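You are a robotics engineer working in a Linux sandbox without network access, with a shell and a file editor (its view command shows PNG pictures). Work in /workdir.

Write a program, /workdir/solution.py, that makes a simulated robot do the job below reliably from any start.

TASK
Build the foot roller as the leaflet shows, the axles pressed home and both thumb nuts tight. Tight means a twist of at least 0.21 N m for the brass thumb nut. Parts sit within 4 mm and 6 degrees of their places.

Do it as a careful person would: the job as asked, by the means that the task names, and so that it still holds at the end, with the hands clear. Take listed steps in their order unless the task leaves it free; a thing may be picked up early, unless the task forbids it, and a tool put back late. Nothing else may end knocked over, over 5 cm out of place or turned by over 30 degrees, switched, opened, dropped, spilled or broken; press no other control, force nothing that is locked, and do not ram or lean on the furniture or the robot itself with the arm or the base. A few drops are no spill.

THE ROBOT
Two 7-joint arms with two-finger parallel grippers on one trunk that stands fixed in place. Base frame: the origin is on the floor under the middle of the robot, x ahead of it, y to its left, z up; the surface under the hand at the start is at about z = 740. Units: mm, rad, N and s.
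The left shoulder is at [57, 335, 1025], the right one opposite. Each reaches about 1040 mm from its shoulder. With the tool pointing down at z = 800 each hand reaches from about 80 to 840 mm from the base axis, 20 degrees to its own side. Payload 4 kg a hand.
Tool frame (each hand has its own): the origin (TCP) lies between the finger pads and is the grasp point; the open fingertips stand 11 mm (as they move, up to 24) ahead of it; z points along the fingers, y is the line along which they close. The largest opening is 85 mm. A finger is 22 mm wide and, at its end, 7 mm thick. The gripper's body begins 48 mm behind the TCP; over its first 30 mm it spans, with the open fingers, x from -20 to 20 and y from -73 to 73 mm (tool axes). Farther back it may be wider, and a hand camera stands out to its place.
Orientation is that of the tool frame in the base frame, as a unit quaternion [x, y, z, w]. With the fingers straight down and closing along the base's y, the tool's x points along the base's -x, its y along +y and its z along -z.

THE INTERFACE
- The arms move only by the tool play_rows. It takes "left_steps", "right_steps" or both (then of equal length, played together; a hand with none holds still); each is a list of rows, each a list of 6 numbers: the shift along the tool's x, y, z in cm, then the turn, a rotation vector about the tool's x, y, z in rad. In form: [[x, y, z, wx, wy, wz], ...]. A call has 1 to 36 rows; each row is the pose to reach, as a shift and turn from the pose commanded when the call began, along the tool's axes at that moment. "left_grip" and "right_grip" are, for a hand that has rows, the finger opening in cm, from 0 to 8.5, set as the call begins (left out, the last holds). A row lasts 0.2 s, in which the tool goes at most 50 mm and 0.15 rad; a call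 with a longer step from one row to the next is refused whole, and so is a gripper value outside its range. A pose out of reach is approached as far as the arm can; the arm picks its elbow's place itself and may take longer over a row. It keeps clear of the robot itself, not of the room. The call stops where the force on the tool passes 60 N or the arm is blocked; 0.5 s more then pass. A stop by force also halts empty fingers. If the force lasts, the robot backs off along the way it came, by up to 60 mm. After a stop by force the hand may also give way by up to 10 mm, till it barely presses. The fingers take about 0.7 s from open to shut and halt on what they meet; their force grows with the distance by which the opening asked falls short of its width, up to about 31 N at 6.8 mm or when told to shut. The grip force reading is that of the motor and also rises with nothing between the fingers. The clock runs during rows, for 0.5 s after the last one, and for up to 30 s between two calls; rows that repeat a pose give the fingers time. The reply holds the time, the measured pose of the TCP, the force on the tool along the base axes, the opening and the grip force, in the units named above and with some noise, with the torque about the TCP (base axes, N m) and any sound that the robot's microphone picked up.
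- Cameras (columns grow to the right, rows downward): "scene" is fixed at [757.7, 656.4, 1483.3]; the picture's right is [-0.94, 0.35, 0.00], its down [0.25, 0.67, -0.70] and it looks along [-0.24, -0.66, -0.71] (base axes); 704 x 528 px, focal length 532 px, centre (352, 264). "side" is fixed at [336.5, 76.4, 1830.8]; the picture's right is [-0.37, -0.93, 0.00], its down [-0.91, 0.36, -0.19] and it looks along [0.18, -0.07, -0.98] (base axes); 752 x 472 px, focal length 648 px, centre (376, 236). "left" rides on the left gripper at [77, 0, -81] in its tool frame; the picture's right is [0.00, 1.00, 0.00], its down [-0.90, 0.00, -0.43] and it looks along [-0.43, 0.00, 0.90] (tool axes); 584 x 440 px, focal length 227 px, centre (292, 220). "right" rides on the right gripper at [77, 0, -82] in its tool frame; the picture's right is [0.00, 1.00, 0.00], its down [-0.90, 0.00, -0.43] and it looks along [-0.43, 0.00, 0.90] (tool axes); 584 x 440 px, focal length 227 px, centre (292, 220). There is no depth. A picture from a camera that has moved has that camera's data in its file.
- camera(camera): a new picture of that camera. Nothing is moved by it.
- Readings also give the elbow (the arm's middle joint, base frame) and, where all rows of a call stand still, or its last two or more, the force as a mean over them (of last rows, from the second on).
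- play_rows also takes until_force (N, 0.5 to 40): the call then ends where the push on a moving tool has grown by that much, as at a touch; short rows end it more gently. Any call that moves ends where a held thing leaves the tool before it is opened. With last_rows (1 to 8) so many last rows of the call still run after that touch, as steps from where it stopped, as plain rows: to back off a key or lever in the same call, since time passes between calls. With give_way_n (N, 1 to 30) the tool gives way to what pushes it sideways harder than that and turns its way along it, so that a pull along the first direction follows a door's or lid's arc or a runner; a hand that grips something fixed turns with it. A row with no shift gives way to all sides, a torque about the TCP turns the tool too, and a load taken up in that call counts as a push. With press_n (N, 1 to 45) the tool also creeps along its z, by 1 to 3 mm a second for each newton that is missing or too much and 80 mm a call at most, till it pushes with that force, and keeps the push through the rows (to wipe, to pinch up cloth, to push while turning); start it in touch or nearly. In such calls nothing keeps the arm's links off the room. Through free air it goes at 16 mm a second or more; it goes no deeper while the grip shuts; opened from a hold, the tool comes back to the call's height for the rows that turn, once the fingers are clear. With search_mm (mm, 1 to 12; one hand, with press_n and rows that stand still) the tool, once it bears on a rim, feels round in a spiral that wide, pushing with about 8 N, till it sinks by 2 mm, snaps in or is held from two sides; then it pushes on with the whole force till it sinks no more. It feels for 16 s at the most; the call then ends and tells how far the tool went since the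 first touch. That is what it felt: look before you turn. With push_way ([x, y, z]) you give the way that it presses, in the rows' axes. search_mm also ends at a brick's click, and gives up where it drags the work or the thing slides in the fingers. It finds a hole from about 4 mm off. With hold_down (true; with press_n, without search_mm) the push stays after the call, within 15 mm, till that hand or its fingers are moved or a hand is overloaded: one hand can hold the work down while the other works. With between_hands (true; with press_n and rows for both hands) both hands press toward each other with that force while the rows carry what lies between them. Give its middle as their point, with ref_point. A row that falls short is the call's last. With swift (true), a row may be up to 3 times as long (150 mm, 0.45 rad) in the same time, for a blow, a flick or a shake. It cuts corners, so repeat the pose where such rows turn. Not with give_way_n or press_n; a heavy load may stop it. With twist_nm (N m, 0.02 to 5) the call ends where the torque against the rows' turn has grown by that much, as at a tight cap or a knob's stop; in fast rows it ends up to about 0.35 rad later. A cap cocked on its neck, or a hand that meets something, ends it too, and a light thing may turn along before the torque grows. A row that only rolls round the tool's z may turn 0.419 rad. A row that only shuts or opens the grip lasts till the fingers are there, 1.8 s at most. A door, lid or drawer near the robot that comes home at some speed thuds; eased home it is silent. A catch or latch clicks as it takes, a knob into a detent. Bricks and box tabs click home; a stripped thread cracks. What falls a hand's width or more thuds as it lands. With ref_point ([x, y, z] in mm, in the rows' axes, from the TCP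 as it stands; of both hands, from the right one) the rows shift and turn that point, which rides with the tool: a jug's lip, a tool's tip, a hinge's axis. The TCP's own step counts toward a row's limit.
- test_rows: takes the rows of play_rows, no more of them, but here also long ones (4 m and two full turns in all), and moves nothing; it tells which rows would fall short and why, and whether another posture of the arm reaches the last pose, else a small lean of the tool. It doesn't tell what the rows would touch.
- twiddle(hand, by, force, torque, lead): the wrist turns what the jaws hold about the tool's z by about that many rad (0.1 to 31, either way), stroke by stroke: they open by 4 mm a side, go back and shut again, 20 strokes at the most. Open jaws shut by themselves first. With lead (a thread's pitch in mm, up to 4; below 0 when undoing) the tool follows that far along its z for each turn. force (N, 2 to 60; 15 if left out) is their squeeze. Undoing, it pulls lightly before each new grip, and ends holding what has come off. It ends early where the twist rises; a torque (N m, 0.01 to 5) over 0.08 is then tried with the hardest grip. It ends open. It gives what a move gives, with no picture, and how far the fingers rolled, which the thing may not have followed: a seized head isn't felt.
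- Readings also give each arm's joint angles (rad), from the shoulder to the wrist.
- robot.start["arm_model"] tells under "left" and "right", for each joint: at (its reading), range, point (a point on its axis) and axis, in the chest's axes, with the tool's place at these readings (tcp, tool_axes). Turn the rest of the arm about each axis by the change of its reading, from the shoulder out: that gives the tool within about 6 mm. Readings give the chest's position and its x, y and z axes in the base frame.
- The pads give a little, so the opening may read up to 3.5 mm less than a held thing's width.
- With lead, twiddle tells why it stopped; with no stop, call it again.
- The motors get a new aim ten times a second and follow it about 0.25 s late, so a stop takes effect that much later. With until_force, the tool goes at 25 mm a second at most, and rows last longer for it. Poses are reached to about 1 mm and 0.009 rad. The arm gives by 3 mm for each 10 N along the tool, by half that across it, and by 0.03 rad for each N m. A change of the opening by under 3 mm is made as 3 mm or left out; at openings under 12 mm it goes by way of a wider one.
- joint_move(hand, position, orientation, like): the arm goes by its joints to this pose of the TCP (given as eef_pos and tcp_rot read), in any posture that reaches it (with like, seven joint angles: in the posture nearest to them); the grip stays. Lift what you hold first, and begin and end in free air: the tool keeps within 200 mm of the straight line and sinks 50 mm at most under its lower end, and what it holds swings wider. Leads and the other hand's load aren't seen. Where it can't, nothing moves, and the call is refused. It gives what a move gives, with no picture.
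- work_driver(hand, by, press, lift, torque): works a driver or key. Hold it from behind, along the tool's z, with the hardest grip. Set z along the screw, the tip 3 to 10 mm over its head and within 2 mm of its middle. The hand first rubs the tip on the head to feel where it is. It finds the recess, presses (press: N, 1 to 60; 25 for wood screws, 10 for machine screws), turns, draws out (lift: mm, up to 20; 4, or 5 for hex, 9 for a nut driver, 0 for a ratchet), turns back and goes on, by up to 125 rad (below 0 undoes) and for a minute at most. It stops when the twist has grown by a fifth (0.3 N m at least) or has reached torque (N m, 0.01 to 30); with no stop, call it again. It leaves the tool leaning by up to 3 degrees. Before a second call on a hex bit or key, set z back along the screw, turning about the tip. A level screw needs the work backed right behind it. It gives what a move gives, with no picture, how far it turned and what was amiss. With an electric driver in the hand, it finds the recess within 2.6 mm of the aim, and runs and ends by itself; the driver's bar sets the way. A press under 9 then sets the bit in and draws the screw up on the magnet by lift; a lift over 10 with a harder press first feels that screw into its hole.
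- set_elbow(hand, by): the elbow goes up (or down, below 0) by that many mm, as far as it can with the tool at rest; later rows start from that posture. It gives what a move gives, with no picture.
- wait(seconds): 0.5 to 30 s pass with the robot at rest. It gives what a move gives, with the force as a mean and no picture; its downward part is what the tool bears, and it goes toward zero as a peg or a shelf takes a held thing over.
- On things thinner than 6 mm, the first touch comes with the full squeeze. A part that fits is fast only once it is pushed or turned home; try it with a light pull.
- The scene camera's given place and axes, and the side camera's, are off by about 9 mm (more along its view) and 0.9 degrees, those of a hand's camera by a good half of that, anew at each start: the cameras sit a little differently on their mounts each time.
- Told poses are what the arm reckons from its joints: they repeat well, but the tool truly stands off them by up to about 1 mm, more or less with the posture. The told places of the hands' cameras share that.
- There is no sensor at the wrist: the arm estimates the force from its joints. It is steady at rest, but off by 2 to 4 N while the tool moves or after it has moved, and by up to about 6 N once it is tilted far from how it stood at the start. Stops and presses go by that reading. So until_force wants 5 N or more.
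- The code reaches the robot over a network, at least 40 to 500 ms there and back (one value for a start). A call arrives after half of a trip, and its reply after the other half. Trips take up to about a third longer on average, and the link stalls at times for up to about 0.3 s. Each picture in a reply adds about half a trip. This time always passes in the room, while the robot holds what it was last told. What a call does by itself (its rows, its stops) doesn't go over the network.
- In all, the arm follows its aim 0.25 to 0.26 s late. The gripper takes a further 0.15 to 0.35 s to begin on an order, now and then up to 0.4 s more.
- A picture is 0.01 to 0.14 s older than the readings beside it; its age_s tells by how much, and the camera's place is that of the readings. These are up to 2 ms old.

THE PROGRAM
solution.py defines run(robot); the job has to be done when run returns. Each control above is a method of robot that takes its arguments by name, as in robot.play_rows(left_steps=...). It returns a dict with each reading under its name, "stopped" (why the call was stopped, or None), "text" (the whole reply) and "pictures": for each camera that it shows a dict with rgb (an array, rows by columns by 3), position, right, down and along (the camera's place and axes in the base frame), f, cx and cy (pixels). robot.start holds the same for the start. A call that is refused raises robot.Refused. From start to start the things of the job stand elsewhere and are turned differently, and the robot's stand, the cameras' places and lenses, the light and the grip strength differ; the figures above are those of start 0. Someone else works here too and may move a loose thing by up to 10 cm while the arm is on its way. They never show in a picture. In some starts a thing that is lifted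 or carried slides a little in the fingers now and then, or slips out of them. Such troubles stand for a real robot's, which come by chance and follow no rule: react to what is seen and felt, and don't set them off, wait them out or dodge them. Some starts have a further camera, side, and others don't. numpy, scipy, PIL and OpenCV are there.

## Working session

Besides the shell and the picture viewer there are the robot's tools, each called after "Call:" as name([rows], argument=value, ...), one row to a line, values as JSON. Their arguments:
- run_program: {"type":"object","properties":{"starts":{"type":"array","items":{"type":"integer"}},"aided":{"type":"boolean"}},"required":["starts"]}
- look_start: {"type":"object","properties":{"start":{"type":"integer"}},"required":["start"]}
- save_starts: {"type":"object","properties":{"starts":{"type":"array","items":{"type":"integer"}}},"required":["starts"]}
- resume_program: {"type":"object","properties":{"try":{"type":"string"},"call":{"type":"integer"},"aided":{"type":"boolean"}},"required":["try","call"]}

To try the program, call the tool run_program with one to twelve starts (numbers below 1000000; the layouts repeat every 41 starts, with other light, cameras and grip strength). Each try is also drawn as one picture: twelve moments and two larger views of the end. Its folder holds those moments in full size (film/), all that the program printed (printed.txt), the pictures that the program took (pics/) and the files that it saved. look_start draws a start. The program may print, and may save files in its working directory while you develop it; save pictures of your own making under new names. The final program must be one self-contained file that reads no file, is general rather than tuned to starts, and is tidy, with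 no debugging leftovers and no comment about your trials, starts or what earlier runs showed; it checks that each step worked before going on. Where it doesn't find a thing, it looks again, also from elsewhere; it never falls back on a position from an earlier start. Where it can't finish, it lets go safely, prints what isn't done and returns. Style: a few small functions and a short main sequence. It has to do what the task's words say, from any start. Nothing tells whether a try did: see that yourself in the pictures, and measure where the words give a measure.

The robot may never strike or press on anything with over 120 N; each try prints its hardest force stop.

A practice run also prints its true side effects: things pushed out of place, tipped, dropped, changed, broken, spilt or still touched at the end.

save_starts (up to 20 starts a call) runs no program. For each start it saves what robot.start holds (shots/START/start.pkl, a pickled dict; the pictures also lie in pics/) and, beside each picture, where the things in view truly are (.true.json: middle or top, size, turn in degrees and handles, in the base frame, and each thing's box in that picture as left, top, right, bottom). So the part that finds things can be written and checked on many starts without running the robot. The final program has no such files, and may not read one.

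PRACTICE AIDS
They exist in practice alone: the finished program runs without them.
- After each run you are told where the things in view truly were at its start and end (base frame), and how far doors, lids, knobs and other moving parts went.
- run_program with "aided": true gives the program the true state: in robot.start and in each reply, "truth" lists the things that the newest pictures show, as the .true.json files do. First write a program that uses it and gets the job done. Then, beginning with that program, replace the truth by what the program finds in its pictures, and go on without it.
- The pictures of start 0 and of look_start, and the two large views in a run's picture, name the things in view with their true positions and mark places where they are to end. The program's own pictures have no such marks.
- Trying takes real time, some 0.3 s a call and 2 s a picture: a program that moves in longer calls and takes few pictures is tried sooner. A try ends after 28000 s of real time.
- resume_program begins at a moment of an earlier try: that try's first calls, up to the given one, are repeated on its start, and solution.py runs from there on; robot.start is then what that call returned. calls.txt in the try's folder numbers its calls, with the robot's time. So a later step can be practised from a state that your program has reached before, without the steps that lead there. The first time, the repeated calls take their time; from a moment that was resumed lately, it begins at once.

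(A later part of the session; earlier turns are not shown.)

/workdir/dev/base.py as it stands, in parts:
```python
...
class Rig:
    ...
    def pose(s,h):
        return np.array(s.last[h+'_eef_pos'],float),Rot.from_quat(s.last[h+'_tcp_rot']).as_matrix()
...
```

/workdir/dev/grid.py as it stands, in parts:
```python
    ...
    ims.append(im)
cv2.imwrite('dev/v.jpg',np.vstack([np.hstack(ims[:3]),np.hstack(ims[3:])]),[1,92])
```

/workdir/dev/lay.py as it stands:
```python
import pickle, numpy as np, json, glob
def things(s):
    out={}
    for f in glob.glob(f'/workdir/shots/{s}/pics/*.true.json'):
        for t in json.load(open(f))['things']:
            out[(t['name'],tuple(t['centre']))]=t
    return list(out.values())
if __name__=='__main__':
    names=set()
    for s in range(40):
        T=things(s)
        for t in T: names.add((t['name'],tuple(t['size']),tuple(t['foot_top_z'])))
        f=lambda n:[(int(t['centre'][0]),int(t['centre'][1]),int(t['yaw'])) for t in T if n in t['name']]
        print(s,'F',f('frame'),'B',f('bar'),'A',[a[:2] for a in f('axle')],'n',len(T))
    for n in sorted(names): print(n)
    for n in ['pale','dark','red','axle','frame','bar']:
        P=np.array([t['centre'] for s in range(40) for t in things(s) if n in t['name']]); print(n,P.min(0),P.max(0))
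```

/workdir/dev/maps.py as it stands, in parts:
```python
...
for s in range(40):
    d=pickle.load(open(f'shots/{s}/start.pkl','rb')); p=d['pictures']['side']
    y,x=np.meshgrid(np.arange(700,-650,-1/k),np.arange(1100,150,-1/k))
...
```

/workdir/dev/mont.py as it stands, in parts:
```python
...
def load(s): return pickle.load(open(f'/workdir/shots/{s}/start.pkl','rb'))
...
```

Call:
run_program(starts=[0,3,6,10,13,34], aided=true)

```text
start 0: the program ran to its end; ended at 167 s after 89 calls; force stops 0; side effects: none; picture: runs/006_start0/film.png
truly, at the start (base frame, mm): foot roller frame middle [487.0, 1.0, 817.0], turned -107.0 degrees; wooden side bar middle [363.0, -111.0, 748.0], turned 81.0 degrees; pale ribbed roller middle [609.0, 52.0, 767.0], turned -127.0 degrees; pale ribbed roller middle [502.0, 328.0, 767.0], turned 54.0 degrees; pale ribbed roller middle [673.0, 326.0, 767.0], turned 53.0 degrees; pale ribbed roller middle [609.0, 229.0, 767.0], turned -156.0 degrees; dark knobbed roller middle [466.0, 186.0, 767.0], turned 87.0 degrees; dark knobbed roller middle [513.0, 254.0, 767.0], turned -154.0 degrees; dark knobbed roller middle [701.0, 84.0, 767.0], turned -153.0 degrees; dark knobbed roller middle [603.0, 145.0, 767.0], turned 145.0 degrees; red fluted roller middle [569.0, -152.0, 758.0], turned -162.0 degrees; red fluted roller middle [348.0, -344.0, 758.0], turned -153.0 degrees; red fluted roller middle [411.0, -243.0, 758.0], turned -20.0 degrees; steel axle middle [591.0, -322.0, 812.0], turned 172.0 degrees; steel axle middle [585.0, -372.0, 812.0], turned 172.0 degrees; steel axle middle [578.0, -421.0, 812.0], turned 172.0 degrees
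truly, at the end (base frame, mm): foot roller frame middle [487.0, 1.0, 817.0], turned -107.0 degrees; wooden side bar middle [363.0, -111.0, 748.0], turned 81.0 degrees; pale ribbed roller middle [609.0, 52.0, 767.0], turned -127.0 degrees; pale ribbed roller middle [502.0, 328.0, 767.0], turned 54.0 degrees; pale ribbed roller middle [673.0, 326.0, 767.0], turned 53.0 degrees; pale ribbed roller middle [609.0, 229.0, 767.0], turned -156.0 degrees; dark knobbed roller middle [466.0, 186.0, 767.0], turned 87.0 degrees; dark knobbed roller middle [513.0, 254.0, 767.0], turned -154.0 degrees; dark knobbed roller middle [701.0, 84.0, 767.0], turned -153.0 degrees; dark knobbed roller middle [603.0, 145.0, 767.0], turned 145.0 degrees; red fluted roller middle [569.0, -152.0, 758.0], turned -162.0 degrees; red fluted roller middle [348.0, -344.0, 758.0], turned -153.0 degrees; red fluted roller middle [411.0, -243.0, 758.0], turned -20.0 degrees; steel axle middle [591.0, -322.0, 812.0], turned 172.0 degrees; steel axle middle [585.0, -372.0, 812.0], turned 172.0 degrees; steel axle middle [578.0, -421.0, 812.0], turned 172.0 degrees
5] T [-0.04, 0.48, 0.2] open 85.3 0.1 q [0.565, 0.276, -0.134, 1.874, 0.042, 0.99, 1.379] el [158.9, -274.1, 1430.0] stop None
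right 120 0 (array([0.7, 0.1, 0.2]), array([ 0.002,  0.001, -0.002])) (array([0.6, 0.1, 0.1]), array([ 0.002,  0.001, -0.002]))
 t 126.8 pos [373.6, -93.6, 980.1] F [0.0, 0.2, -0.9] T [-0.34, 0.1, 0.03] open 85.3 0.1 q [0.675, 0.267, 0.044, 1.768, -0.016, 1.107, 0.419] el [150.1, -265.1, 1431.1] stop None
right 180 0 (array([-0.5,  0.2,  0.2]), array([-0.002,  0.006, -0.006])) (array([-0.7,  0.2,  0. ]), array([-0.002,  0.006, -0.006]))
 t 132.4 pos [382.3, -110.8, 950.0] F [2.6, 0.4, -0.5] T [-0.26, 0.48, 0.1] open 85.3 0.0 q [0.801, 0.302, 0.269, 1.836, -0.094, 1.019, -0.499] el [152.1, -243.2, 1426.1] stop None
right 180 -25 (array([ 0.2,  0.1, -0.6]), array([-0.004, -0.001, -0.001])) (array([ 0.2,  0.1, -0.6]), array([-0.004, -0.001, -0.001]))
 t 137.1 pos [363.2, -110.9, 949.4] F [1.9, 0.3, -0.7] T [-0.39, 0.39, 0.12] open 85.3 0.1 q [1.34, 0.113, 0.483, 2.213, 0.51, 0.602, -1.258] el [76.9, -281.9, 1443.0] stop None
right 180 -45 (array([-0.2, -0.8,  0. ]), array([ 0.001, -0.   ,  0.009])) (array([-0.1, -0.8,  0. ]), array([ 0.001, -0.   ,  0.009]))
 t 142.0 pos [302.9, -111.8, 950.0] F [0.1, 1.7, -0.1] T [-0.27, 0.2, -0.31] open 85.3 0.0 q [1.822, 0.145, 0.412, 2.485, 1.18, 0.791, -2.393] el [50.0, -267.9, 1441.0] stop None
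right 240 0 (array([0.6, 0.3, 0.7]), array([ 0.002, -0.004, -0.004])) (array([0.5, 0.3, 0.6]), array([ 0.001, -0.003, -0.003]))
 t 148.0 pos [373.5, -128.0, 950.6] F [1.3, -0.1, 1.3] T [-0.15, 0.33, -0.06] open 85.3 0.1 q [1.009, 0.278, 0.555, 1.902, -0.171, 1.004, -1.431] el [127.9, -233.2, 1428.9] stop None
right 90 0 (array([ 0.1,  0.6, -0.7]), array([-0.001,  0.004, -0.   ])) (array([ 0.2,  0.6, -0.7]), array([-0.001,  0.004, -0.   ]))
 t 157.2 pos [363.2, -90.4, 1039.3] F [0.9, 0.4, -0.2] T [-0.08, 0.05, -0.02] open 85.3 0.1 q [0.759, 0.202, 0.115, 1.653, -0.024, 1.292, 0.932] el [125.9, -275.0, 1437.2] stop None
right 0 15 (array([ 0.3, -1.1,  0. ]), array([-0.004, -0.001,  0.001])) (array([ 0.4, -1.1,  0. ]), array([-0.004, -0.001,  0.001]))
 t 163.8 pos [293.4, -112.1, 950.0] F [0.4, -0.6, 0.3] T [-0.09, 0.3, 0.07] open 85.3 0.1 q [0.801, 0.056, -0.161, 2.189, 0.325, 0.773, 1.962] el [80.1, -316.9, 1445.0] stop None
park t 166.4 pos [279.7, -349.9, 1078.8] F [0.1, 0.4, 0.0] T [-0.27, 0.13, 0.12] open 85.3 0.1 q [0.567, -0.269, 0.487, 1.95, 0.119, 1.433, 2.852] el [-29.1, -394.1, 1431.1] stop None

start 3: the program ran to its end; ended at 168 s after 89 calls; force stops 0; side effects: none; picture: runs/006_start3/film.png
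truly, at the start (base frame, mm): foot roller frame middle [572.0, 29.0, 817.0], turned -96.0 degrees; wooden side bar middle [449.0, 55.0, 748.0], turned -88.0 degrees; pale ribbed roller middle [466.0, 245.0, 767.0], turned 5.0 degrees; pale ribbed roller middle [556.0, 461.0, 767.0], turned -159.0 degrees; pale ribbed roller middle [564.0, 256.0, 767.0], turned -92.0 degrees; pale ribbed roller middle [468.0, 313.0, 767.0], turned 89.0 degrees; dark knobbed roller middle [548.0, 351.0, 767.0], turned 107.0 degrees; dark knobbed roller middle [685.0, 210.0, 767.0], turned 118.0 degrees; dark knobbed roller middle [674.0, 103.0, 767.0], turned -165.0 degrees; dark knobbed roller middle [455.0, 494.0, 767.0], turned -18.0 degrees; red fluted roller middle [452.0, -163.0, 758.0], turned 135.0 degrees; red fluted roller middle [729.0, -57.0, 758.0], turned 15.0 degrees; red fluted roller middle [552.0, -201.0, 758.0], turned 57.0 degrees; steel axle middle [705.0, -185.0, 812.0], turned -175.0 degrees; steel axle middle [710.0, -235.0, 812.0], turned -175.0 degrees; steel axle middle [714.0, -285.0, 812.0], turned -175.0 degrees
truly, at the end (base frame, mm): foot roller frame middle [572.0, 29.0, 817.0], turned -96.0 degrees; wooden side bar middle [449.0, 55.0, 748.0], turned -88.0 degrees; pale ribbed roller middle [466.0, 245.0, 767.0], turned 5.0 degrees; pale ribbed roller middle [556.0, 461.0, 767.0], turned -159.0 degrees; pale ribbed roller middle [564.0, 256.0, 767.0], turned -92.0 degrees; pale ribbed roller middle [468.0, 313.0, 767.0], turned 89.0 degrees; dark knobbed roller middle [548.0, 351.0, 767.0], turned 107.0 degrees; dark knobbed roller middle [685.0, 210.0, 767.0], turned 118.0 degrees; dark knobbed roller middle [674.0, 103.0, 767.0], turned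 -165.0 degrees; dark knobbed roller middle [455.0, 494.0, 767.0], turned -18.0 degrees; red fluted roller middle [452.0, -163.0, 758.0], turned 135.0 degrees; red fluted roller middle [729.0, -57.0, 758.0], turned 15.0 degrees; red fluted roller middle [552.0, -201.0, 758.0], turned 57.0 degrees; steel axle middle [705.0, -185.0, 812.0], turned -175.0 degrees; steel axle middle [710.0, -235.0, 812.0], turned -175.0 degrees; steel axle middle [714.0, -285.0, 812.0], turned -175.0 degrees
-0.4, 0.7] T [0.08, -0.13, 0.24] open 85.1 0.0 q [0.787, 0.654, -0.051, 1.237, 0.035, 1.253, 1.258] el [244.1, -151.9, 1359.0] stop None
right 120 0 (array([ 0.7, -0. , -0.1]), array([ 0.006,  0.001, -0.002])) (array([ 0.7, -0. ,  0. ]), array([ 0.006,  0.001, -0.002]))
 t 127.7 pos [459.7, 72.3, 980.0] F [1.0, -0.2, 1.3] T [0.05, 0.17, -0.05] open 85.1 0.1 q [0.887, 0.661, 0.208, 1.131, -0.134, 1.356, 0.351] el [227.9, -132.1, 1356.0] stop None
right 180 0 (array([-0.5, -0.2,  0. ]), array([-0.002, -0.   , -0.006])) (array([-0.5, -0.2,  0. ]), array([-0.002, -0.   , -0.006]))
 t 133.3 pos [468.5, 54.8, 950.0] F [-0.3, 0.1, 0.3] T [-0.02, -0.01, 0.07] open 85.1 0.1 q [0.99, 0.693, 0.456, 1.218, -0.295, 1.297, -0.552] el [214.0, -107.0, 1346.9] stop None
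right 180 -25 (array([ 0.3, -0.1,  0.1]), array([-0.001,  0.003,  0.004])) (array([ 0.3, -0.2,  0.2]), array([-0.001,  0.003,  0.004]))
 t 137.9 pos [449.3, 54.8, 950.2] F [1.1, -0.6, 0.8] T [0.22, 0.07, 0.0] open 85.1 0.1 q [1.408, 0.541, 0.661, 1.656, 0.003, 0.752, -0.866] el [102.0, -114.0, 1384.1] stop None
right 180 -45 (array([-0.4,  0.1, -0.3]), array([-0.002, -0.003,  0.004])) (array([-0.4,  0.1, -0.3]), array([-0.002, -0.002,  0.004]))
 t 142.9 pos [388.6, 55.1, 949.7] F [1.1, -1.0, 1.3] T [-0.01, 0.22, 0.2] open 85.1 0.1 q [1.913, 0.593, 0.906, 1.962, 0.553, 0.51, -1.627] el [-13.1, -102.0, 1370.8] stop None
right 240 0 (array([ 0.6, -0.5,  0.1]), array([ 0.001,  0.002, -0.004])) (array([ 0.5, -0.6,  0.1]), array([ 0.001,  0.002, -0.002]))
 t 148.9 pos [459.5, 37.1, 950.1] F [1.1, 0.4, 0.4] T [-0.1, 0.27, 0.07] open 85.1 0.1 q [1.052, 0.667, 0.578, 1.304, -0.363, 1.276, -1.52] el [196.2, -104.9, 1352.7] stop None
right 90 0 (array([ 0.5, -0.3,  0.1]), array([-0.003, -0.   , -0.006])) (array([ 0.5, -0.3,  0.1]), array([-0.003, -0.   , -0.006]))
 t 158.0 pos [449.5, 74.7, 1040.1] F [1.3, -0.3, -0.5] T [0.16, 0.08, 0.03] open 85.1 0.0 q [0.789, 0.632, -0.03, 0.986, 0.019, 1.525, 0.752] el [238.9, -158.0, 1364.0] stop None
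right 0 15 (array([-0.5,  0.1, -0.1]), array([0.002, 0.001, 0.002])) (array([-0.5,  0.1, -0.1]), array([0.002, 0.001, 0.002]))
 t 164.6 pos [378.5, 55.1, 949.9] F [-0.3, 0.0, 1.1] T [0.04, -0.12, 0.0] open 85.1 0.1 q [0.801, 0.466, -0.309, 1.639, 0.445, 0.974, 1.834] el [193.9, -200.1, 1401.9] stop None
park t 168.1 pos [280.3, -350.2, 1081.2] F [1.2, 0.1, 0.9] T [-0.1, 0.07, 0.31] open 85.1 0.0 q [0.11, -0.223, 0.15, 1.936, 0.038, 1.426, 2.998] el [-31.1, -346.0, 1434.9] stop None

start 6: the program crashed; ended at 42 s after 23 calls; force stops 0; side effects: none; picture: runs/006_start6/film.png
truly, at the start (base frame, mm): foot roller frame middle [505.0, 201.0, 817.0], turned -78.0 degrees; wooden side bar middle [348.0, 163.0, 748.0], turned -83.0 degrees; pale ribbed roller middle [385.0, 359.0, 767.0], turned 103.0 degrees; pale ribbed roller middle [424.0, 227.0, 767.0], turned -86.0 degrees; pale ribbed roller middle [441.0, 568.0, 767.0], turned 136.0 degrees; pale ribbed roller middle [281.0, 357.0, 767.0], turned 120.0 degrees; dark knobbed roller middle [530.0, 427.0, 767.0], turned -78.0 degrees; dark knobbed roller middle [619.0, 218.0, 767.0], turned -157.0 degrees; dark knobbed roller middle [275.0, 589.0, 767.0], turned 22.0 degrees; dark knobbed roller middle [289.0, 425.0, 767.0], turned 69.0 degrees; red fluted roller middle [593.0, -160.0, 758.0], turned 149.0 degrees; red fluted roller middle [457.0, -88.0, 758.0], turned 115.0 degrees; red fluted roller middle [591.0, -271.0, 758.0], turned -43.0 degrees; steel axle middle [645.0, -18.0, 812.0], turned -168.0 degrees; steel axle middle [655.0, -66.0, 812.0], turned -168.0 degrees; steel axle middle [666.0, -115.0, 812.0], turned -168.0 degrees
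truly, at the end (base frame, mm): foot roller frame middle [505.0, 201.0, 817.0], turned -78.0 degrees; wooden side bar middle [348.0, 163.0, 748.0], turned -83.0 degrees; pale ribbed roller middle [385.0, 359.0, 767.0], turned 103.0 degrees; pale ribbed roller middle [424.0, 227.0, 767.0], turned -86.0 degrees; pale ribbed roller middle [441.0, 568.0, 767.0], turned 136.0 degrees; pale ribbed roller middle [281.0, 357.0, 767.0], turned 120.0 degrees; dark knobbed roller middle [530.0, 427.0, 767.0], turned -78.0 degrees; dark knobbed roller middle [619.0, 218.0, 767.0], turned -157.0 degrees; dark knobbed roller middle [275.0, 589.0, 767.0], turned 22.0 degrees; dark knobbed roller middle [289.0, 425.0, 767.0], turned 69.0 degrees; red fluted roller middle [593.0, -160.0, 758.0], turned 149.0 degrees; red fluted roller middle [457.0, -88.0, 758.0], turned 115.0 degrees; red fluted roller middle [591.0, -271.0, 758.0], turned -43.0 degrees; steel axle middle [645.0, -18.0, 812.0], turned -168.0 degrees; steel axle middle [655.0, -66.0, 812.0], turned -168.0 degrees; steel axle middle [666.0, -115.0, 812.0], turned -168.0 degrees
-0.1]), array([0., 0., 0.])) (array([-0.1,  0.4,  0. ]), array([0., 0., 0.]))
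 t 21.1 pos [609.9, 90.4, 1040.0] F [3.1, -1.5, 0.0] T [0.26, 0.59, -0.01] open 85.3 0.0 q [0.819, 1.059, 1.684, 0.803, -1.253, 1.995, -3.06] el [322.0, 68.8, 1225.0] stop None
left (array([ 0.1, -0.2,  0.4]), array([ 0.   , -0.002,  0.   ])) (array([ 0.2, -0.3,  0.4]), array([ 0.   , -0.002,  0.   ]))
 t 26.6 pos [400.2, 89.7, 1040.4] F [3.2, -1.4, 1.6] T [0.18, 0.57, -0.12] open 85.3 0.1 q [1.475, 0.892, 1.878, 1.588, -0.866, 1.796, -2.836] el [104.9, 2.1, 1284.1] stop None
left 0 0 (array([-0.8, -0.2,  0.1]), array([ 0.002,  0.004, -0.002])) (array([-0.7, -0.3,  0.2]), array([ 0.002,  0.004, -0.002]))
 t 31.2 pos [327.3, 162.7, 960.2] F [1.2, 0.6, 0.8] T [-0.08, 0.27, 0.01] open 85.3 0.0 q [1.6, 0.916, 1.974, 2.053, -0.815, 1.567, -2.553] el [64.0, -8.0, 1276.0] stop None
left 0 -20 (array([0.1, 0.8, 0.6]), array([0.   , 0.001, 0.002])) (array([0.1, 0.8, 0.6]), array([-0.002,  0.001,  0.002]))
 t 35.6 pos [348.1, 163.8, 1000.6] F [1.3, -1.1, 0.3] T [0.2, 0.22, -0.05] open 85.3 0.0 q [1.255, 0.873, 1.691, 1.684, -0.698, 1.899, -2.635] el [173.0, 23.0, 1290.0] stop None
left 60 0 (array([1.9, 5.4, 9.5]), array([-0.059,  0.042, -0.228])) (array([1.9, 5.5, 9.7]), array([-0.064,  0.042, -0.23 ]))
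 t 40.9 pos [339.9, 151.2, 959.7] F [1.1, -0.7, 0.0] T [0.01, 0.11, 0.14] open 85.3 0.1 q [1.33, 1.257, 2.215, 1.997, -0.97, 2.049, -3.06] el [171.0, -56.9, 1150.0] stop None
Traceback (most recent call last):
  File "solution.py", line 59, in run
    g.move(h,c+[-back*np.cos(a)*np.sign(tilt+.1),-back*np.sin(a)*np.sign(tilt+.1),z],a,D(tilt),hold=2); e1=g.err(h); g.look(h,'cal'); g.call('wait',seconds=1.); print(h,yaw,tilt,e1,g.err(h)); g.say(h)
    ~~~~~~^^^^^^^^^^^^^^^^^^^^^^^^^^^^^^^^^^^^^^^^^^^^^^^^^^^^^^^^^^^^^^^^^^^^^^^^^^^^^^^^^^^^^^^^^^^^
  File "solution.py", line 31, in move
    return s.call('play_rows',**a,**k)
           ~~~~~~^^^^^^^^^^^^^^^^^^^^^
  File "solution.py", line 15, in call
    out=getattr(s.r,name)(**k)
Refused: row 1 steps farther than a row can; nothing moved

start 10: the program crashed; ended at 117 s after 64 calls; force stops 0; side effects: none; picture: runs/006_start10/film.png
truly, at the start (base frame, mm): foot roller frame middle [603.0, -171.0, 817.0], turned 165.0 degrees; wooden side bar middle [393.0, 58.0, 748.0], turned -85.0 degrees; pale ribbed roller middle [601.0, 19.0, 767.0], turned -153.0 degrees; pale ribbed roller middle [549.0, 288.0, 767.0], turned -139.0 degrees; pale ribbed roller middle [461.0, 294.0, 767.0], turned 17.0 degrees; pale ribbed roller middle [514.0, 182.0, 767.0], turned 5.0 degrees; dark knobbed roller middle [648.0, 101.0, 767.0], turned -120.0 degrees; dark knobbed roller middle [394.0, 239.0, 767.0], turned 131.0 degrees; dark knobbed roller middle [498.0, -55.0, 767.0], turned 12.0 degrees; dark knobbed roller middle [701.0, -97.0, 767.0], turned -36.0 degrees; red fluted roller middle [380.0, -401.0, 758.0], turned 153.0 degrees; red fluted roller middle [535.0, -485.0, 758.0], turned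 137.0 degrees; red fluted roller middle [394.0, -246.0, 758.0], turned -173.0 degrees; steel axle middle [551.0, -315.0, 812.0], turned 169.0 degrees; steel axle middle [542.0, -364.0, 812.0], turned 169.0 degrees; steel axle middle [533.0, -413.0, 812.0], turned 169.0 degrees
truly, at the end (base frame, mm): foot roller frame middle [603.0, -171.0, 817.0], turned 165.0 degrees; wooden side bar middle [393.0, 58.0, 748.0], turned -85.0 degrees; pale ribbed roller middle [601.0, 19.0, 767.0], turned -153.0 degrees; pale ribbed roller middle [549.0, 288.0, 767.0], turned -139.0 degrees; pale ribbed roller middle [461.0, 294.0, 767.0], turned 17.0 degrees; pale ribbed roller middle [514.0, 182.0, 767.0], turned 5.0 degrees; dark knobbed roller middle [648.0, 101.0, 767.0], turned -120.0 degrees; dark knobbed roller middle [394.0, 239.0, 767.0], turned 131.0 degrees; dark knobbed roller middle [498.0, -55.0, 767.0], turned 12.0 degrees; dark knobbed roller middle [701.0, -97.0, 767.0], turned -36.0 degrees; red fluted roller middle [380.0, -401.0, 758.0], turned 153.0 degrees; red fluted roller middle [535.0, -485.0, 758.0], turned 137.0 degrees; red fluted roller middle [394.0, -246.0, 758.0], turned -173.0 degrees; steel axle middle [551.0, -315.0, 812.0], turned 169.0 degrees; steel axle middle [542.0, -364.0, 812.0], turned 169.0 degrees; steel axle middle [533.0, -413.0, 812.0], turned 169.0 degrees
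)) (array([-0.3, -0.3, -0.7]), array([-0.004,  0.006, -0.004]))
 t 96.3 pos [629.7, -330.3, 1039.3] F [-0.9, 1.1, 0.7] T [-0.1, 0.06, 0.1] open 85.2 0.1 q [0.431, 0.805, 1.11, 0.97, -0.703, 1.703, -2.735] el [342.9, -210.1, 1313.0] stop None
right (array([-0.3, -0.2,  0.2]), array([ 0.002, -0.004,  0.004])) (array([-0.3, -0.3,  0.4]), array([ 0.002, -0.004,  0.004]))
 t 102.3 pos [609.7, -90.3, 1040.4] F [-0.6, 0.1, -0.8] T [0.08, 0.06, 0.01] open 85.2 0.1 q [0.822, 1.04, 1.637, 0.81, -1.21, 1.969, -3.06] el [317.9, -70.0, 1232.1] stop None
right (array([-0.1,  0.2,  0. ]), array([ 0.002, -0.002, -0.006])) (array([-0.1,  0.3,  0.1]), array([ 0.002, -0.002, -0.006]))
 t 107.8 pos [399.9, -89.7, 1040.1] F [0.3, -0.2, -0.2] T [0.2, 0.16, 0.0] open 85.2 0.0 q [1.471, 0.906, 1.894, 1.59, -0.878, 1.81, -2.827] el [107.0, 2.0, 1280.0] stop None
right 0 0 (array([-0.6, -0.3, -0.8]), array([0.   , 0.   , 0.006])) (array([-0.6, -0.5, -0.6]), array([0.   , 0.   , 0.004]))
 t 112.7 pos [372.4, 57.5, 959.4] F [-1.6, 0.7, 1.6] T [0.0, -0.27, 0.16] open 85.2 0.1 q [1.531, 1.304, 2.04, 1.478, -1.318, 2.047, -3.063] el [91.0, 76.2, 1130.1] stop None
right 0 -20 (array([-20.2,  -1.5, -39. ]), array([-0.003, -0.341,  0.005])) (array([-20.1,  -1.4, -39. ]), array([-0.003, -0.341,  0.005]))
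 t 116.2 pos [372.9, 56.6, 961.0] F [-1.4, 0.2, 0.8] T [-0.04, -0.24, 0.27] open 85.2 0.0 q [1.524, 1.3, 2.037, 1.468, -1.312, 2.054, -3.065] el [94.0, 76.0, 1132.0] stop None
Traceback (most recent call last):
  File "solution.py", line 59, in run
    g.move(h,c+[-back*np.cos(a)*np.sign(tilt+.1),-back*np.sin(a)*np.sign(tilt+.1),z],a,D(tilt),hold=2); e1=g.err(h); g.look(h,'cal'); g.call('wait',seconds=1.); print(h,yaw,tilt,e1,g.err(h)); g.say(h)
    ~~~~~~^^^^^^^^^^^^^^^^^^^^^^^^^^^^^^^^^^^^^^^^^^^^^^^^^^^^^^^^^^^^^^^^^^^^^^^^^^^^^^^^^^^^^^^^^^^^
  File "solution.py", line 31, in move
    return s.call('play_rows',**a,**k)
           ~~~~~~^^^^^^^^^^^^^^^^^^^^^
  File "solution.py", line 15, in call
    out=getattr(s.r,name)(**k)
Refused: row 1 steps farther than a row can; nothing moved

start 13: the program ran to its end; ended at 176 s after 89 calls; force stops 0; side effects: none; picture: runs/006_start13/film.png
truly, at the start (base frame, mm): foot roller frame middle [636.0, -141.0, 817.0], turned -90.0 degrees; wooden side bar middle [519.0, -39.0, 748.0], turned -85.0 degrees; pale ribbed roller middle [530.0, 207.0, 767.0], turned 90.0 degrees; pale ribbed roller middle [477.0, 270.0, 767.0], turned -123.0 degrees; pale ribbed roller middle [612.0, 278.0, 767.0], turned -161.0 degrees; pale ribbed roller middle [725.0, 316.0, 767.0], turned 44.0 degrees; dark knobbed roller middle [719.0, -236.0, 767.0], turned 137.0 degrees; dark knobbed roller middle [458.0, 169.0, 767.0], turned 157.0 degrees; dark knobbed roller middle [714.0, 47.0, 767.0], turned -125.0 degrees; dark knobbed roller middle [696.0, 112.0, 767.0], turned -115.0 degrees; red fluted roller middle [487.0, -241.0, 758.0], turned 3.0 degrees; red fluted roller middle [742.0, -320.0, 758.0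], turned 162.0 degrees; red fluted roller middle [479.0, -442.0, 758.0], turned 73.0 degrees; steel axle middle [665.0, -346.0, 812.0], turned 173.0 degrees; steel axle middle [659.0, -396.0, 812.0], turned 173.0 degrees; steel axle middle [653.0, -445.0, 812.0], turned 173.0 degrees
truly, at the end (base frame, mm): foot roller frame middle [636.0, -141.0, 817.0], turned -90.0 degrees; wooden side bar middle [519.0, -39.0, 748.0], turned -85.0 degrees; pale ribbed roller middle [530.0, 207.0, 767.0], turned 90.0 degrees; pale ribbed roller middle [477.0, 270.0, 767.0], turned -123.0 degrees; pale ribbed roller middle [612.0, 278.0, 767.0], turned -161.0 degrees; pale ribbed roller middle [725.0, 316.0, 767.0], turned 44.0 degrees; dark knobbed roller middle [719.0, -236.0, 767.0], turned 137.0 degrees; dark knobbed roller middle [458.0, 169.0, 767.0], turned 157.0 degrees; dark knobbed roller middle [714.0, 47.0, 767.0], turned -125.0 degrees; dark knobbed roller middle [696.0, 112.0, 767.0], turned -115.0 degrees; red fluted roller middle [487.0, -241.0, 758.0], turned 3.0 degrees; red fluted roller middle [742.0, -320.0, 758.0], turned 162.0 degrees; red fluted roller middle [479.0, -442.0, 758.0], turned 73.0 degrees; steel axle middle [665.0, -346.0, 812.0], turned 173.0 degrees; steel axle middle [659.0, -396.0, 812.0], turned 173.0 degrees; steel axle middle [653.0, -445.0, 812.0], turned 173.0 degrees
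 [0.11, 0.02, -0.12] open 85.1 0.1 q [0.175, 0.785, -0.873, 1.265, 0.595, 1.347, 1.073] el [350.8, -286.9, 1326.0] stop None
right 120 0 (array([0.6, 0.1, 0.1]), array([0.002, 0.001, 0.004])) (array([0.6, 0.1, 0. ]), array([0.002, 0.001, 0.004]))
 t 133.6 pos [529.6, -21.6, 980.0] F [-0.6, -0.1, -1.1] T [-0.17, 0.0, -0.24] open 85.1 0.0 q [0.278, 0.735, -0.639, 1.126, 0.415, 1.403, 0.197] el [330.9, -260.1, 1338.9] stop None
right 180 0 (array([-0.3, -1. , -0.5]), array([-0.002,  0.002, -0.006])) (array([-0.4, -0.9, -0.5]), array([-0.002,  0.002, -0.006]))
 t 139.3 pos [538.6, -39.9, 949.5] F [0.2, 0.1, 0.4] T [0.09, 0.22, -0.06] open 85.1 0.0 q [0.344, 0.705, -0.391, 1.201, 0.26, 1.286, -0.73] el [316.9, -243.8, 1347.1] stop None
right 180 -25 (array([-0.4,  0.7,  1.2]), array([ 0.   , -0.003, -0.002])) (array([-0.3,  0.7,  1. ]), array([ 0.   , -0.001, -0.002]))
 t 144.3 pos [518.7, -38.3, 951.0] F [-0.1, -1.5, -0.3] T [0.36, 0.17, 0.06] open 85.1 0.1 q [0.574, 0.449, -0.215, 1.719, 0.597, 0.74, -1.154] el [215.0, -236.1, 1404.0] stop None
right 180 -45 (array([-0.2, -0.2, -0.3]), array([ 0.004, -0.002,  0.002])) (array([-0.2, -0.2, -0.4]), array([ 0.002, -0.002,  0.001]))
 t 149.4 pos [458.8, -39.2, 949.6] F [0.3, -3.0, -0.4] T [0.38, 0.23, 0.34] open 85.1 0.1 q [1.295, 0.372, 0.363, 2.133, 1.272, 0.527, -2.087] el [108.2, -181.9, 1416.0] stop None
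right 240 0 (array([ 0.4,  0.5, -0.4]), array([-0.003,  0.006,  0.004])) (array([ 0.4,  0.6, -0.2]), array([-0.004,  0.005,  0.004]))
 t 155.7 pos [529.4, -55.7, 949.8] F [0.2, -0.2, -0.1] T [-0.08, 0.18, -0.16] open 85.1 0.0 q [0.55, 0.634, 0.042, 1.278, -0.026, 1.239, -1.55] el [275.1, -203.9, 1364.1] stop None
right 90 0 (array([0.7, 0.3, 0.4]), array([ 0.   , -0.003, -0.003])) (array([0.6, 0.3, 0.4]), array([ 0.   , -0.003, -0.003]))
 t 165.2 pos [519.6, -18.7, 1040.4] F [0.3, -1.1, -0.6] T [0.17, 0.03, -0.18] open 85.1 0.3 q [0.333, 0.672, -0.574, 1.011, 0.347, 1.541, 0.756] el [307.1, -251.0, 1355.8] stop None
right 0 15 (array([-0.6, -0.3,  0.3]), array([-0.003,  0.001,  0.006])) (array([-0.6, -0.2,  0.2]), array([-0.003,  0.001,  0.004]))
 t 172.1 pos [448.4, -39.2, 950.2] F [0.5, -0.9, -1.0] T [0.17, 0.28, -0.02] open 85.1 0.0 q [0.166, 0.539, -0.881, 1.721, 0.744, 1.025, 1.817] el [270.0, -302.9, 1388.0] stop None
park t 176.2 pos [279.2, -349.4, 1079.7] F [0.9, 0.6, -0.3] T [0.03, 0.42, -0.14] open 85.1 0.1 q [-0.098, -0.215, 0.002, 1.936, -0.003, 1.426, 3.061] el [-30.1, -327.0, 1436.0] stop None

start 34: the program crashed; ended at 102 s after 67 calls; force stops 0; side effects: none; picture: runs/006_start34/film.png
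truly, at the start (base frame, mm): foot roller frame middle [377.0, -76.0, 817.0], turned -92.0 degrees; wooden side bar middle [285.0, -79.0, 748.0], turned 93.0 degrees; pale ribbed roller middle [467.0, 313.0, 767.0], turned 117.0 degrees; pale ribbed roller middle [444.0, 96.0, 767.0], turned -78.0 degrees; pale ribbed roller middle [465.0, 17.0, 767.0], turned -153.0 degrees; pale ribbed roller middle [340.0, 259.0, 767.0], turned -112.0 degrees; dark knobbed roller middle [246.0, 231.0, 767.0], turned 175.0 degrees; dark knobbed roller middle [389.0, 193.0, 767.0], turned 167.0 degrees; dark knobbed roller middle [530.0, -29.0, 767.0], turned 40.0 degrees; dark knobbed roller middle [504.0, -148.0, 767.0], turned 75.0 degrees; red fluted roller middle [343.0, -450.0, 758.0], turned 100.0 degrees; red fluted roller middle [321.0, -319.0, 758.0], turned 33.0 degrees; red fluted roller middle [479.0, -268.0, 758.0], turned -123.0 degrees; steel axle middle [521.0, -315.0, 812.0], turned -179.0 degrees; steel axle middle [521.0, -365.0, 812.0], turned -179.0 degrees; steel axle middle [522.0, -415.0, 812.0], turned -179.0 degrees
truly, at the end (base frame, mm): foot roller frame middle [377.0, -76.0, 817.0], turned -92.0 degrees; wooden side bar middle [285.0, -79.0, 748.0], turned 93.0 degrees; pale ribbed roller middle [467.0, 313.0, 767.0], turned 117.0 degrees; pale ribbed roller middle [444.0, 96.0, 767.0], turned -78.0 degrees; pale ribbed roller middle [465.0, 17.0, 767.0], turned -153.0 degrees; pale ribbed roller middle [340.0, 259.0, 767.0], turned -112.0 degrees; dark knobbed roller middle [246.0, 231.0, 767.0], turned 175.0 degrees; dark knobbed roller middle [389.0, 193.0, 767.0], turned 167.0 degrees; dark knobbed roller middle [530.0, -29.0, 767.0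], turned 40.0 degrees; dark knobbed roller middle [504.0, -148.0, 767.0], turned 75.0 degrees; red fluted roller middle [343.0, -450.0, 758.0], turned 100.0 degrees; red fluted roller middle [321.0, -319.0, 758.0], turned 33.0 degrees; red fluted roller middle [479.0, -268.0, 758.0], turned -123.0 degrees; steel axle middle [521.0, -315.0, 812.0], turned -179.0 degrees; steel axle middle [521.0, -365.0, 812.0], turned -179.0 degrees; steel axle middle [522.0, -415.0, 812.0], turned -179.0 degrees
)) (array([-0.3,  0.8, -0.4]), array([-0.006,  0.004,  0.004]))
 t 86.7 pos [609.7, -89.2, 1039.6] F [0.5, -1.0, 0.2] T [0.2, 0.06, 0.05] open 85.3 0.1 q [0.819, 1.054, 1.667, 0.794, -1.237, 1.991, -3.063] el [321.0, -69.1, 1227.0] stop None
right (array([ 0.2, -0.4, -0.3]), array([0.006, 0.   , 0.002])) (array([ 0.3, -0.3, -0.3]), array([0.006, 0.   , 0.004]))
 t 91.2 pos [400.3, -90.3, 1039.7] F [0.7, -0.9, -0.6] T [0.24, 0.15, 0.12] open 85.3 0.0 q [1.459, 0.929, 1.92, 1.592, -0.899, 1.838, -2.796] el [112.0, 6.9, 1272.0] stop None
right 0 0 (array([ 7.6, -0.1,  4.2]), array([-0.002, -0.008, -0.004])) (array([ 7.9, -0.4,  4.7]), array([-0.002, -0.002, -0.008]))
 t 94.9 pos [272.9, -79.4, 964.7] F [1.3, -0.5, -0.3] T [0.05, 0.26, -0.04] open 85.3 0.1 q [1.723, 1.223, 2.213, 2.005, -0.941, 1.944, -2.623] el [15.9, 64.9, 1163.0] stop None
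right 0 -20 (array([ 0.1, -0.7, -0.3]), array([0.001, 0.001, 0.004])) (array([ 0.1, -0.8, -0.4]), array([0.001, 0.001, 0.004]))
 t 98.3 pos [285.1, -79.8, 999.6] F [0.0, -0.6, -1.1] T [0.05, 0.02, 0.19] open 85.3 0.1 q [1.511, 0.967, 1.824, 1.724, -0.806, 2.016, -2.773] el [93.9, 18.0, 1259.0] stop None
right 60 0 (array([  5.7, -10.8,  27. ]), array([0.133, 0.141, 0.577])) (array([  5.7, -10.7,  27.1]), array([0.135, 0.14 , 0.577]))
 t 101.6 pos [280.7, -72.4, 977.1] F [1.0, -0.1, -0.4] T [0.04, 0.12, 0.08] open 85.3 0.0 q [1.578, 1.138, 2.094, 1.915, -0.948, 2.053, -3.058] el [71.9, 54.0, 1196.0] stop None
Traceback (most recent call last):
  File "solution.py", line 59, in run
    g.move(h,c+[-back*np.cos(a)*np.sign(tilt+.1),-back*np.sin(a)*np.sign(tilt+.1),z],a,D(tilt),hold=2); e1=g.err(h); g.look(h,'cal'); g.call('wait',seconds=1.); print(h,yaw,tilt,e1,g.err(h)); g.say(h)
    ~~~~~~^^^^^^^^^^^^^^^^^^^^^^^^^^^^^^^^^^^^^^^^^^^^^^^^^^^^^^^^^^^^^^^^^^^^^^^^^^^^^^^^^^^^^^^^^^^^
  File "solution.py", line 31, in move
    return s.call('play_rows',**a,**k)
           ~~~~~~^^^^^^^^^^^^^^^^^^^^^
  File "solution.py", line 15, in call
    out=getattr(s.r,name)(**k)
Refused: row 1 steps farther than a row can; nothing moved
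```

```bash
cd /workdir; ls runs; cat runs/*_start6/printed.txt | cut -c1-260
```

```text
003_start0
004_start0
005_start36
006_start0
006_start10
006_start13
006_start3
006_start34
006_start6
left (array([0.2, 0.8, 0. ]), array([0.   , 0.   , 0.001])) (array([0.1, 0.8, 0. ]), array([0.   , 0.   , 0.001]))
 t 9.4 pos [400.1, 380.8, 1040.0] F [2.2, -0.5, 1.8] T [0.1, 0.42, -0.01] open 85.3 0.1 q [0.82, 0.155, 1.131, 1.794, -0.147, 1.285, -3.058] el [115.2, 284.1, 1440.0] stop None
left (array([ 0.2, -0.7, -0.1]), array([ 0.002, -0.002,  0.   ])) (array([ 0. , -0.6,  0. ]), array([ 0.   , -0.002,  0.   ]))
 t 15.0 pos [630.0, 329.4, 1040.0] F [0.2, -1.9, 0.3] T [0.26, 0.04, -0.07] open 85.3 0.1 q [0.365, 0.735, 0.869, 0.974, -0.538, 1.628, -2.82] el [330.2, 234.8, 1334.0] stop None
left (array([-0.1,  0.3, -0.1]), array([0., 0., 0.])) (array([-0.1,  0.4,  0. ]), array([0., 0., 0.]))
 t 21.1 pos [609.9, 90.4, 1040.0] F [3.1, -1.5, 0.0] T [0.26, 0.59, -0.01] open 85.3 0.0 q [0.819, 1.059, 1.684, 0.803, -1.253, 1.995, -3.06] el [322.0, 68.8, 1225.0] stop None
left (array([ 0.1, -0.2,  0.4]), array([ 0.   , -0.002,  0.   ])) (array([ 0.2, -0.3,  0.4]), array([ 0.   , -0.002,  0.   ]))
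 t 26.6 pos [400.2, 89.7, 1040.4] F [3.2, -1.4, 1.6] T [0.18, 0.57, -0.12] open 85.3 0.1 q [1.475, 0.892, 1.878, 1.588, -0.866, 1.796, -2.836] el [104.9, 2.1, 1284.1] stop None
left 0 0 (array([-0.8, -0.2,  0.1]), array([ 0.002,  0.004, -0.002])) (array([-0.7, -0.3,  0.2]), array([ 0.002,  0.004, -0.002]))
 t 31.2 pos [327.3, 162.7, 960.2] F [1.2, 0.6, 0.8] T [-0.08, 0.27, 0.01] open 85.3 0.0 q [1.6, 0.916, 1.974, 2.053, -0.815, 1.567, -2.553] el [64.0, -8.0, 1276.0] stop None
left 0 -20 (array([0.1, 0.8, 0.6]), array([0.   , 0.001, 0.002])) (array([0.1, 0.8, 0.6]), array([-0.002,  0.001,  0.002]))
 t 35.6 pos [348.1, 163.8, 1000.6] F [1.3, -1.1, 0.3] T [0.2, 0.22, -0.05] open 85.3 0.0 q [1.255, 0.873, 1.691, 1.684, -0.698, 1.899, -2.635] el [173.0, 23.0, 1290.0] stop None
left 60 0 (array([1.9, 5.4, 9.5]), array([-0.059,  0.042, -0.228])) (array([1.9, 5.5, 9.7]), array([-0.064,  0.042, -0.23 ]))
 t 40.9 pos [339.9, 151.2, 959.7] F [1.1, -0.7, 0.0] T [0.01, 0.11, 0.14] open 85.3 0.1 q [1.33, 1.257, 2.215, 1.997, -0.97, 2.049, -3.06] el [171.0, -56.9, 1150.0] stop None
Traceback (most recent call last):
  File "solution.py", line 59, in run
    g.move(h,c+[-back*np.cos(a)*np.sign(tilt+.1),-back*np.sin(a)*np.sign(tilt+.1),z],a,D(tilt),hold=2); e1=g.err(h); g.look(h,'cal'); g.call('wait',seconds=1.); print(h,yaw,tilt,e1,g.err(h)); g.say(h)
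    ~~~~~~^^^^^^^^^^^^^^^^^^^^^^^^^^^^^^^^^^^^^^^^^^^^^^^^^^^^^^^^^^^^^^^^^^^^^^^^^^^^^^^^^^^^^^^^^^^^
  File "solution.py", line 31, in move
    return s.call('play_rows',**a,**k)
           ~~~~~~^^^^^^^^^^^^^^^^^^^^^
  File "solution.py", line 15, in call
    out=getattr(s.r,name)(**k)
Refused: row 1 steps farther than a row can; nothing moved
```

```bash
cd /workdir; cat > dev/ba.py <<'E'
import pickle,sys,cv2,numpy as np
from scipy.spatial.transform import Rotation as Rot
from scipy.optimize import least_squares
np.set_printoptions(precision=3,suppress=True,linewidth=200)
def camp(p,c):
    A=np.stack([p['right'],p['down'],p['along']],1); u,_,vt=np.linalg.svd(A); A=u@vt
    return p['position']+A@c[:3],A@Rot.from_rotvec(c[3:6]/1000).as_matrix()
def proj(p,c,X):
    o,A=camp(p,c); d=(X-o)@A; xy=d[:,:2]/d[:,2:]
    xy=xy*(1+c[7]/1000*(xy**2).sum(1,keepdims=True))
    return xy*p['f']*(1+c[6]/1000)+[p['cx']-.5+c[8],p['cy']-.5+c[9]]
def model(kind,pose,g):
    # g: pitch, frame top, frame hole r, bar inner r, bar outer r, outer pos, grow
    w,z=(32,g[1]) if kind=='frame' else (26,756)
    P=[];N=[]
    for s in (1,-1):
        for t in np.linspace(-122,122,30): P.append([t,s*(w+g[6])]);N.append([0,s])
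        for t in np.linspace(-w+6,w-6,8): P.append([s*(130+g[6]),t]);N.append([s,0])
    holes=[(k*g[0],g[2]) for k in(-1,0,1)] if kind=='frame' else [(k*g[0],g[3]) for k in(-1,0,1)]+[(k*g[5],g[4]) for k in(-1,1)]
    for x,r in holes:
        for a in np.arange(16)*np.pi/8: P.append([x+r*np.cos(a),r*np.sin(a)]);N.append([-np.cos(a),-np.sin(a)])
    c,s=np.cos(pose[2]/1000),np.sin(pose[2]/1000); R=np.array([[c,-s],[s,c]])
    P=np.array(P)@R.T+pose[:2]; N=np.array(N)@R.T
    return np.c_[P,np.full(len(P),z)],np.c_[N,np.zeros(len(P))]
def trace(p,c,P,N,reach):
    uv=proj(p,c,P); T=np.cross(N,[0,0,1.]); t=proj(p,c,P+.2*T)-uv; n=np.c_[-t[:,1],t[:,0]]; n/=np.linalg.norm(n,axis=1,keepdims=True)
    n*=np.sign(((proj(p,c,P+.2*N)-uv)*n).sum(1))[:,None]
    st=np.arange(-reach,reach+.01,.5); q=(uv[:,None]+st[None,:,None]*n[:,None]).astype(np.float32)
    prof=cv2.remap(p['field'],q[...,0],q[...,1],cv2.INTER_CUBIC,borderValue=np.nan)
    gr=prof[:,:-2]-prof[:,2:]; ok=np.isfinite(gr).all(1); gr=np.nan_to_num(gr)
    i=np.clip(gr.argmax(1),1,gr.shape[1]-2); k=np.arange(len(P)); a,b,d=gr[k,i-1],gr[k,i],gr[k,i+1]
    off=st[1:-1][i]+.5*np.clip(.5*(a-d)/np.minimum(a-2*b+d,-1e-6),-1,1)
    o,A=camp(p,c)
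    ok&=(b>6)&(b>=a)&(b>=d)&(((P-o)@A[:,2])>30)&~((uv[:,1]>250)&(abs(uv[:,0]-292)>70))&(uv[:,1]<410)
    return uv+off[:,None]*n,n,ok
def solve(run,hand,free,tags=('cal',),verbose=True):
    S=[p for p in pickle.load(open(run+'/shots.pkl','rb')) if p['cam']==hand and p['tag'] in tags]
    T={t['name']:t for p in S for t in p['truth']}
    for p in S: p['field']=cv2.GaussianBlur(p['rgb'][...,0].astype(np.float32),(0,0),.7)
    x=np.r_[np.zeros(10),[v for n in('wooden side bar','foot roller frame') for v in (*T[n]['centre'][:2],np.radians(T[n]['yaw'])*1000)],48,762,5.3,6,4,96,0]
    x0=x.copy()
    for it,reach in enumerate((12,8,5,3,2.5,2.5)):
        obs=[]
        for p in S:
            for j,kind in enumerate(('bar','frame')):
                P,N=model(kind,x[10+3*j:13+3*j],x[16:]); uv,n,ok=trace(p,x[:10],P,N,reach)
                if it<2: ok[76:]=False
                obs.append((p,j,uv,n,ok))
        fr=[i for i in free if it>=2 or i<6 or 10<=i<16]
        def res(v,split=False):
            y=x.copy(); y[fr]=v; M=[model(k,y[10+3*j:13+3*j],y[16:])[0] for j,k in enumerate(('bar','frame'))]
            r=[((proj(p,y[:10],M[j][ok])-uv[ok])*n[ok]).sum(1) for p,j,uv,n,ok in obs]
            return r if split else np.concatenate(r)
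        r=least_squares(res,x[fr],loss='cauchy',f_scale=max(.3,reach/6),x_scale='jac',max_nfev=15); x[fr]=r.x
    rr=res(x[fr],True)
    print(run[-7:],hand,'cam',x[:10],'bar',x[10:13]-x0[10:13],'fr',x[13:16]-x0[13:16],'geo',x[16:],'med',np.median(abs(np.concatenate(rr))).round(3))
    if verbose: print('   per view',np.array([np.median(abs(np.r_[rr[2*i],rr[2*i+1]])) for i in range(len(S))]))
    return x,S
if __name__=='__main__':
    for run in ('runs/006_start0','runs/006_start3','runs/006_start13'):
        for hand in('left','right'):
            x,S=solve(run,hand,list(range(8))+list(range(10,23)))
            print('   told mount',np.array([p['R'].T@(p['position']-p['tcp']) for p in S]).mean(0),np.array([p['R'].T@(p['position']-p['tcp']) for p in S]).std(0),np.array([p['R'].T@p['along'] for p in S]).mean(0))
E
time python3 dev/ba.py
```

```text
_start0 left cam [-1.13   0.676  9.355  1.094  3.842 -2.943 -1.269  0.765  0.     0.   ] bar [ 0.514 -0.425  7.166] fr [ 0.488  0.621 -8.248] geo [ 47.082 757.858   4.628   4.834   2.667  94.131   0.376] med 0.127
   per view [0.095 0.134 0.137 0.154 0.137 0.098 0.13  0.158 0.136 0.111]
   told mount [ 77.974  -0.773 -81.884] [0.249 0.157 0.188] [-0.43  -0.     0.903]
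_start0 right cam [-5.366 -4.633  3.078 -2.165  0.421 -9.017 -6.075 -1.23   0.     0.   ] bar [ 0.4   -1.343 10.614] fr [-0.025  0.043 -4.223] geo [ 47.029 757.728   5.279   5.502   3.253  94.093   0.096] med 0.087
   per view [0.091 0.085 0.076 0.076 0.084 0.09  0.087 0.076 0.086 0.128]
   told mount [ 76.626   0.598 -80.311] [0.124 0.226 0.159] [-0.43   0.001  0.903]
_start3 left cam [ -1.112  -1.736   5.083  -5.284 -10.378  -9.9    -3.354  -1.577   0.      0.   ] bar [-0.454  0.489 -7.059] fr [-0.269  0.351 -0.315] geo [ 46.979 757.738   4.941   5.078   2.827  93.942   0.202] med 0.118
   per view [0.126 0.097 0.178 0.113 0.091 0.116 0.109 0.138 0.131 0.108]
   told mount [ 78.061  -0.864 -81.906] [0.242 0.175 0.113] [-0.431  0.     0.903]
_start3 right cam [-3.494 -6.674  5.576  1.215 -5.253 -4.545 -4.738 -1.588  0.     0.   ] bar [-0.403  0.244 -6.835] fr [-0.115  0.093  0.293] geo [ 47.038 757.94    5.229   5.43    3.191  94.056   0.124] med 0.092
   per view [0.082 0.082 0.115 0.095 0.093 0.091 0.097 0.071 0.083 0.157]
   told mount [ 76.566   0.561 -80.403] [0.206 0.162 0.193] [-0.43   0.     0.903]
start13 left cam [ 0.92   6.595 -4.853 -5.031 -6.108  4.868  2.148  1.097  0.     0.   ] bar [-0.189 -0.047  4.539] fr [-0.007 -0.458  3.454] geo [ 47.091 758.092   4.701   4.691   2.663  94.178   0.367] med 0.123
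   per view [0.138 0.099 0.168 0.117 0.122 0.091 0.128 0.202 0.099 0.128]
   told mount [ 78.026  -0.838 -81.945] [0.202 0.216 0.229] [-0.43  -0.001  0.903]
start13 right cam [-1.15   1.09  -2.474  3.101 -3.522  4.268 -0.01   1.543  0.     0.   ] bar [-0.573 -0.151  3.41 ] fr [-0.514 -0.603  2.591] geo [ 47.044 757.891   5.057   5.238   2.985  94.068   0.16 ] med 0.091
   per view [0.091 0.086 0.11  0.076 0.107 0.11  0.081 0.136 0.084 0.073]
   told mount [ 76.671   0.54  -80.386] [0.23  0.178 0.244] [-0.431  0.     0.902]
real	0m7.162s
user	0m13.675s
sys	0m0.135s
```

```bash
cd /workdir; cat > dev/col.py <<'E'
import pickle,sys,cv2,numpy as np
sys.path.insert(0,'dev')
from lay import things
np.set_printoptions(precision=2,suppress=True,linewidth=200)
def proj(p,X):
    d=X-p['position']; return np.stack([p['cx']+p['f']*(d@p['right'])/(d@p['along']),p['cy']+p['f']*(d@p['down'])/(d@p['along'])],-1)
H=np.zeros((500,500,3),np.float32); H2=np.zeros((500,500,3),np.float32); tabs=[]; ims=[]
for s in range(40):
    d=pickle.load(open(f'shots/{s}/start.pkl','rb'))
    for c in('left','right'):
        p=d['pictures'][c]; im=cv2.GaussianBlur(p['rgb'].astype(np.float32),(0,0),1.0)
        L=np.log(im+4); rb=L[...,0]-L[...,2]; gb=L[...,1]-L[...,2]
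        blue=(rb<-.2)&(im[...,2]>50); t=np.median(L[blue],0); tabs.append(np.r_[np.exp(t)-4,t[0]-t[2],t[1]-t[2],np.percentile(rb[blue],[5,95]),blue.mean()])
        N=L-t; a=N[...,0]-N[...,2]; b=N[...,0]-N[...,1]; v=N.mean(-1)
        m=np.zeros(a.shape,np.uint8)
        for th in things(s):
            uv=proj(p,np.array(th['centre']))
            if abs(uv).max()<1e4: cv2.circle(m,(int(uv[0]),int(uv[1])),25,1,-1)
        m[250:]=0; m=m>0
        for HH,yy in ((H,b*250+100),(H2,-v*150+150)):
            i=np.clip(a*170+80,0,499).astype(int)[m]; j=np.clip(yy,0,499).astype(int)[m]
            np.add.at(HH,(j,i),im[m])
            
        if c=='right' and s<40: ims.append(cv2.resize(p['rgb'][:300,:,::-1],(292,150),interpolation=cv2.INTER_AREA))
tabs=np.array(tabs); print(tabs.min(0),tabs.max(0),tabs.mean(0),sep='\n')
out=[]
for HH,ys,y0 in ((H,250,100),(H2,-150,150)):
    mx=HH.max(-1,keepdims=True); o=(HH/(mx+1)*np.clip(np.log1p(mx/60)/5,0,1)*255).astype(np.uint8)[:,:,::-1].copy()
    for v in np.arange(-2,2.6,.5):
        cv2.putText(o,f'{v:.1f}',(int(v*170+80),495),0,.4,(255,255,255),1); cv2.putText(o,f'{v:.1f}',(0,int(v*ys+y0)),0,.4,(255,255,255),1)
        cv2.line(o,(int(v*170+80),0),(int(v*170+80),499),(60,60,60)); cv2.line(o,(0,int(v*ys+y0)),(499,int(v*ys+y0)),(60,60,60))
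    out.append(o)
top=np.vstack([np.hstack(ims[i:i+5]) for i in range(0,40,5)])
bot=np.hstack(out+[np.zeros((500,460,3),np.uint8)])
cv2.imwrite('dev/v.jpg',np.vstack([top,bot]),[1,90])
E
python3 dev/col.py
```

```text
numpy/_core/fromnumeric.py:3860: RuntimeWarning: Mean of empty slice.
  return _methods._mean(a, axis=axis, dtype=dtype,
numpy/_core/_methods.py:136: RuntimeWarning: invalid value encountered in divide
  ret = um.true_divide(
Traceback (most recent call last):
  File "/workdir/dev/col.py", line 13, in <module>
    blue=(rb<-.2)&(im[...,2]>50); t=np.median(L[blue],0); tabs.append(np.r_[np.exp(t)-4,t[0]-t[2],t[1]-t[2],np.percentile(rb[blue],[5,95]),blue.mean()])
                                                                                                            ~~~~~~~~~~~~~^^^^^^^^^^^^^^^^^
IndexError: index -1 is out of bounds for axis 0 with size 0
```

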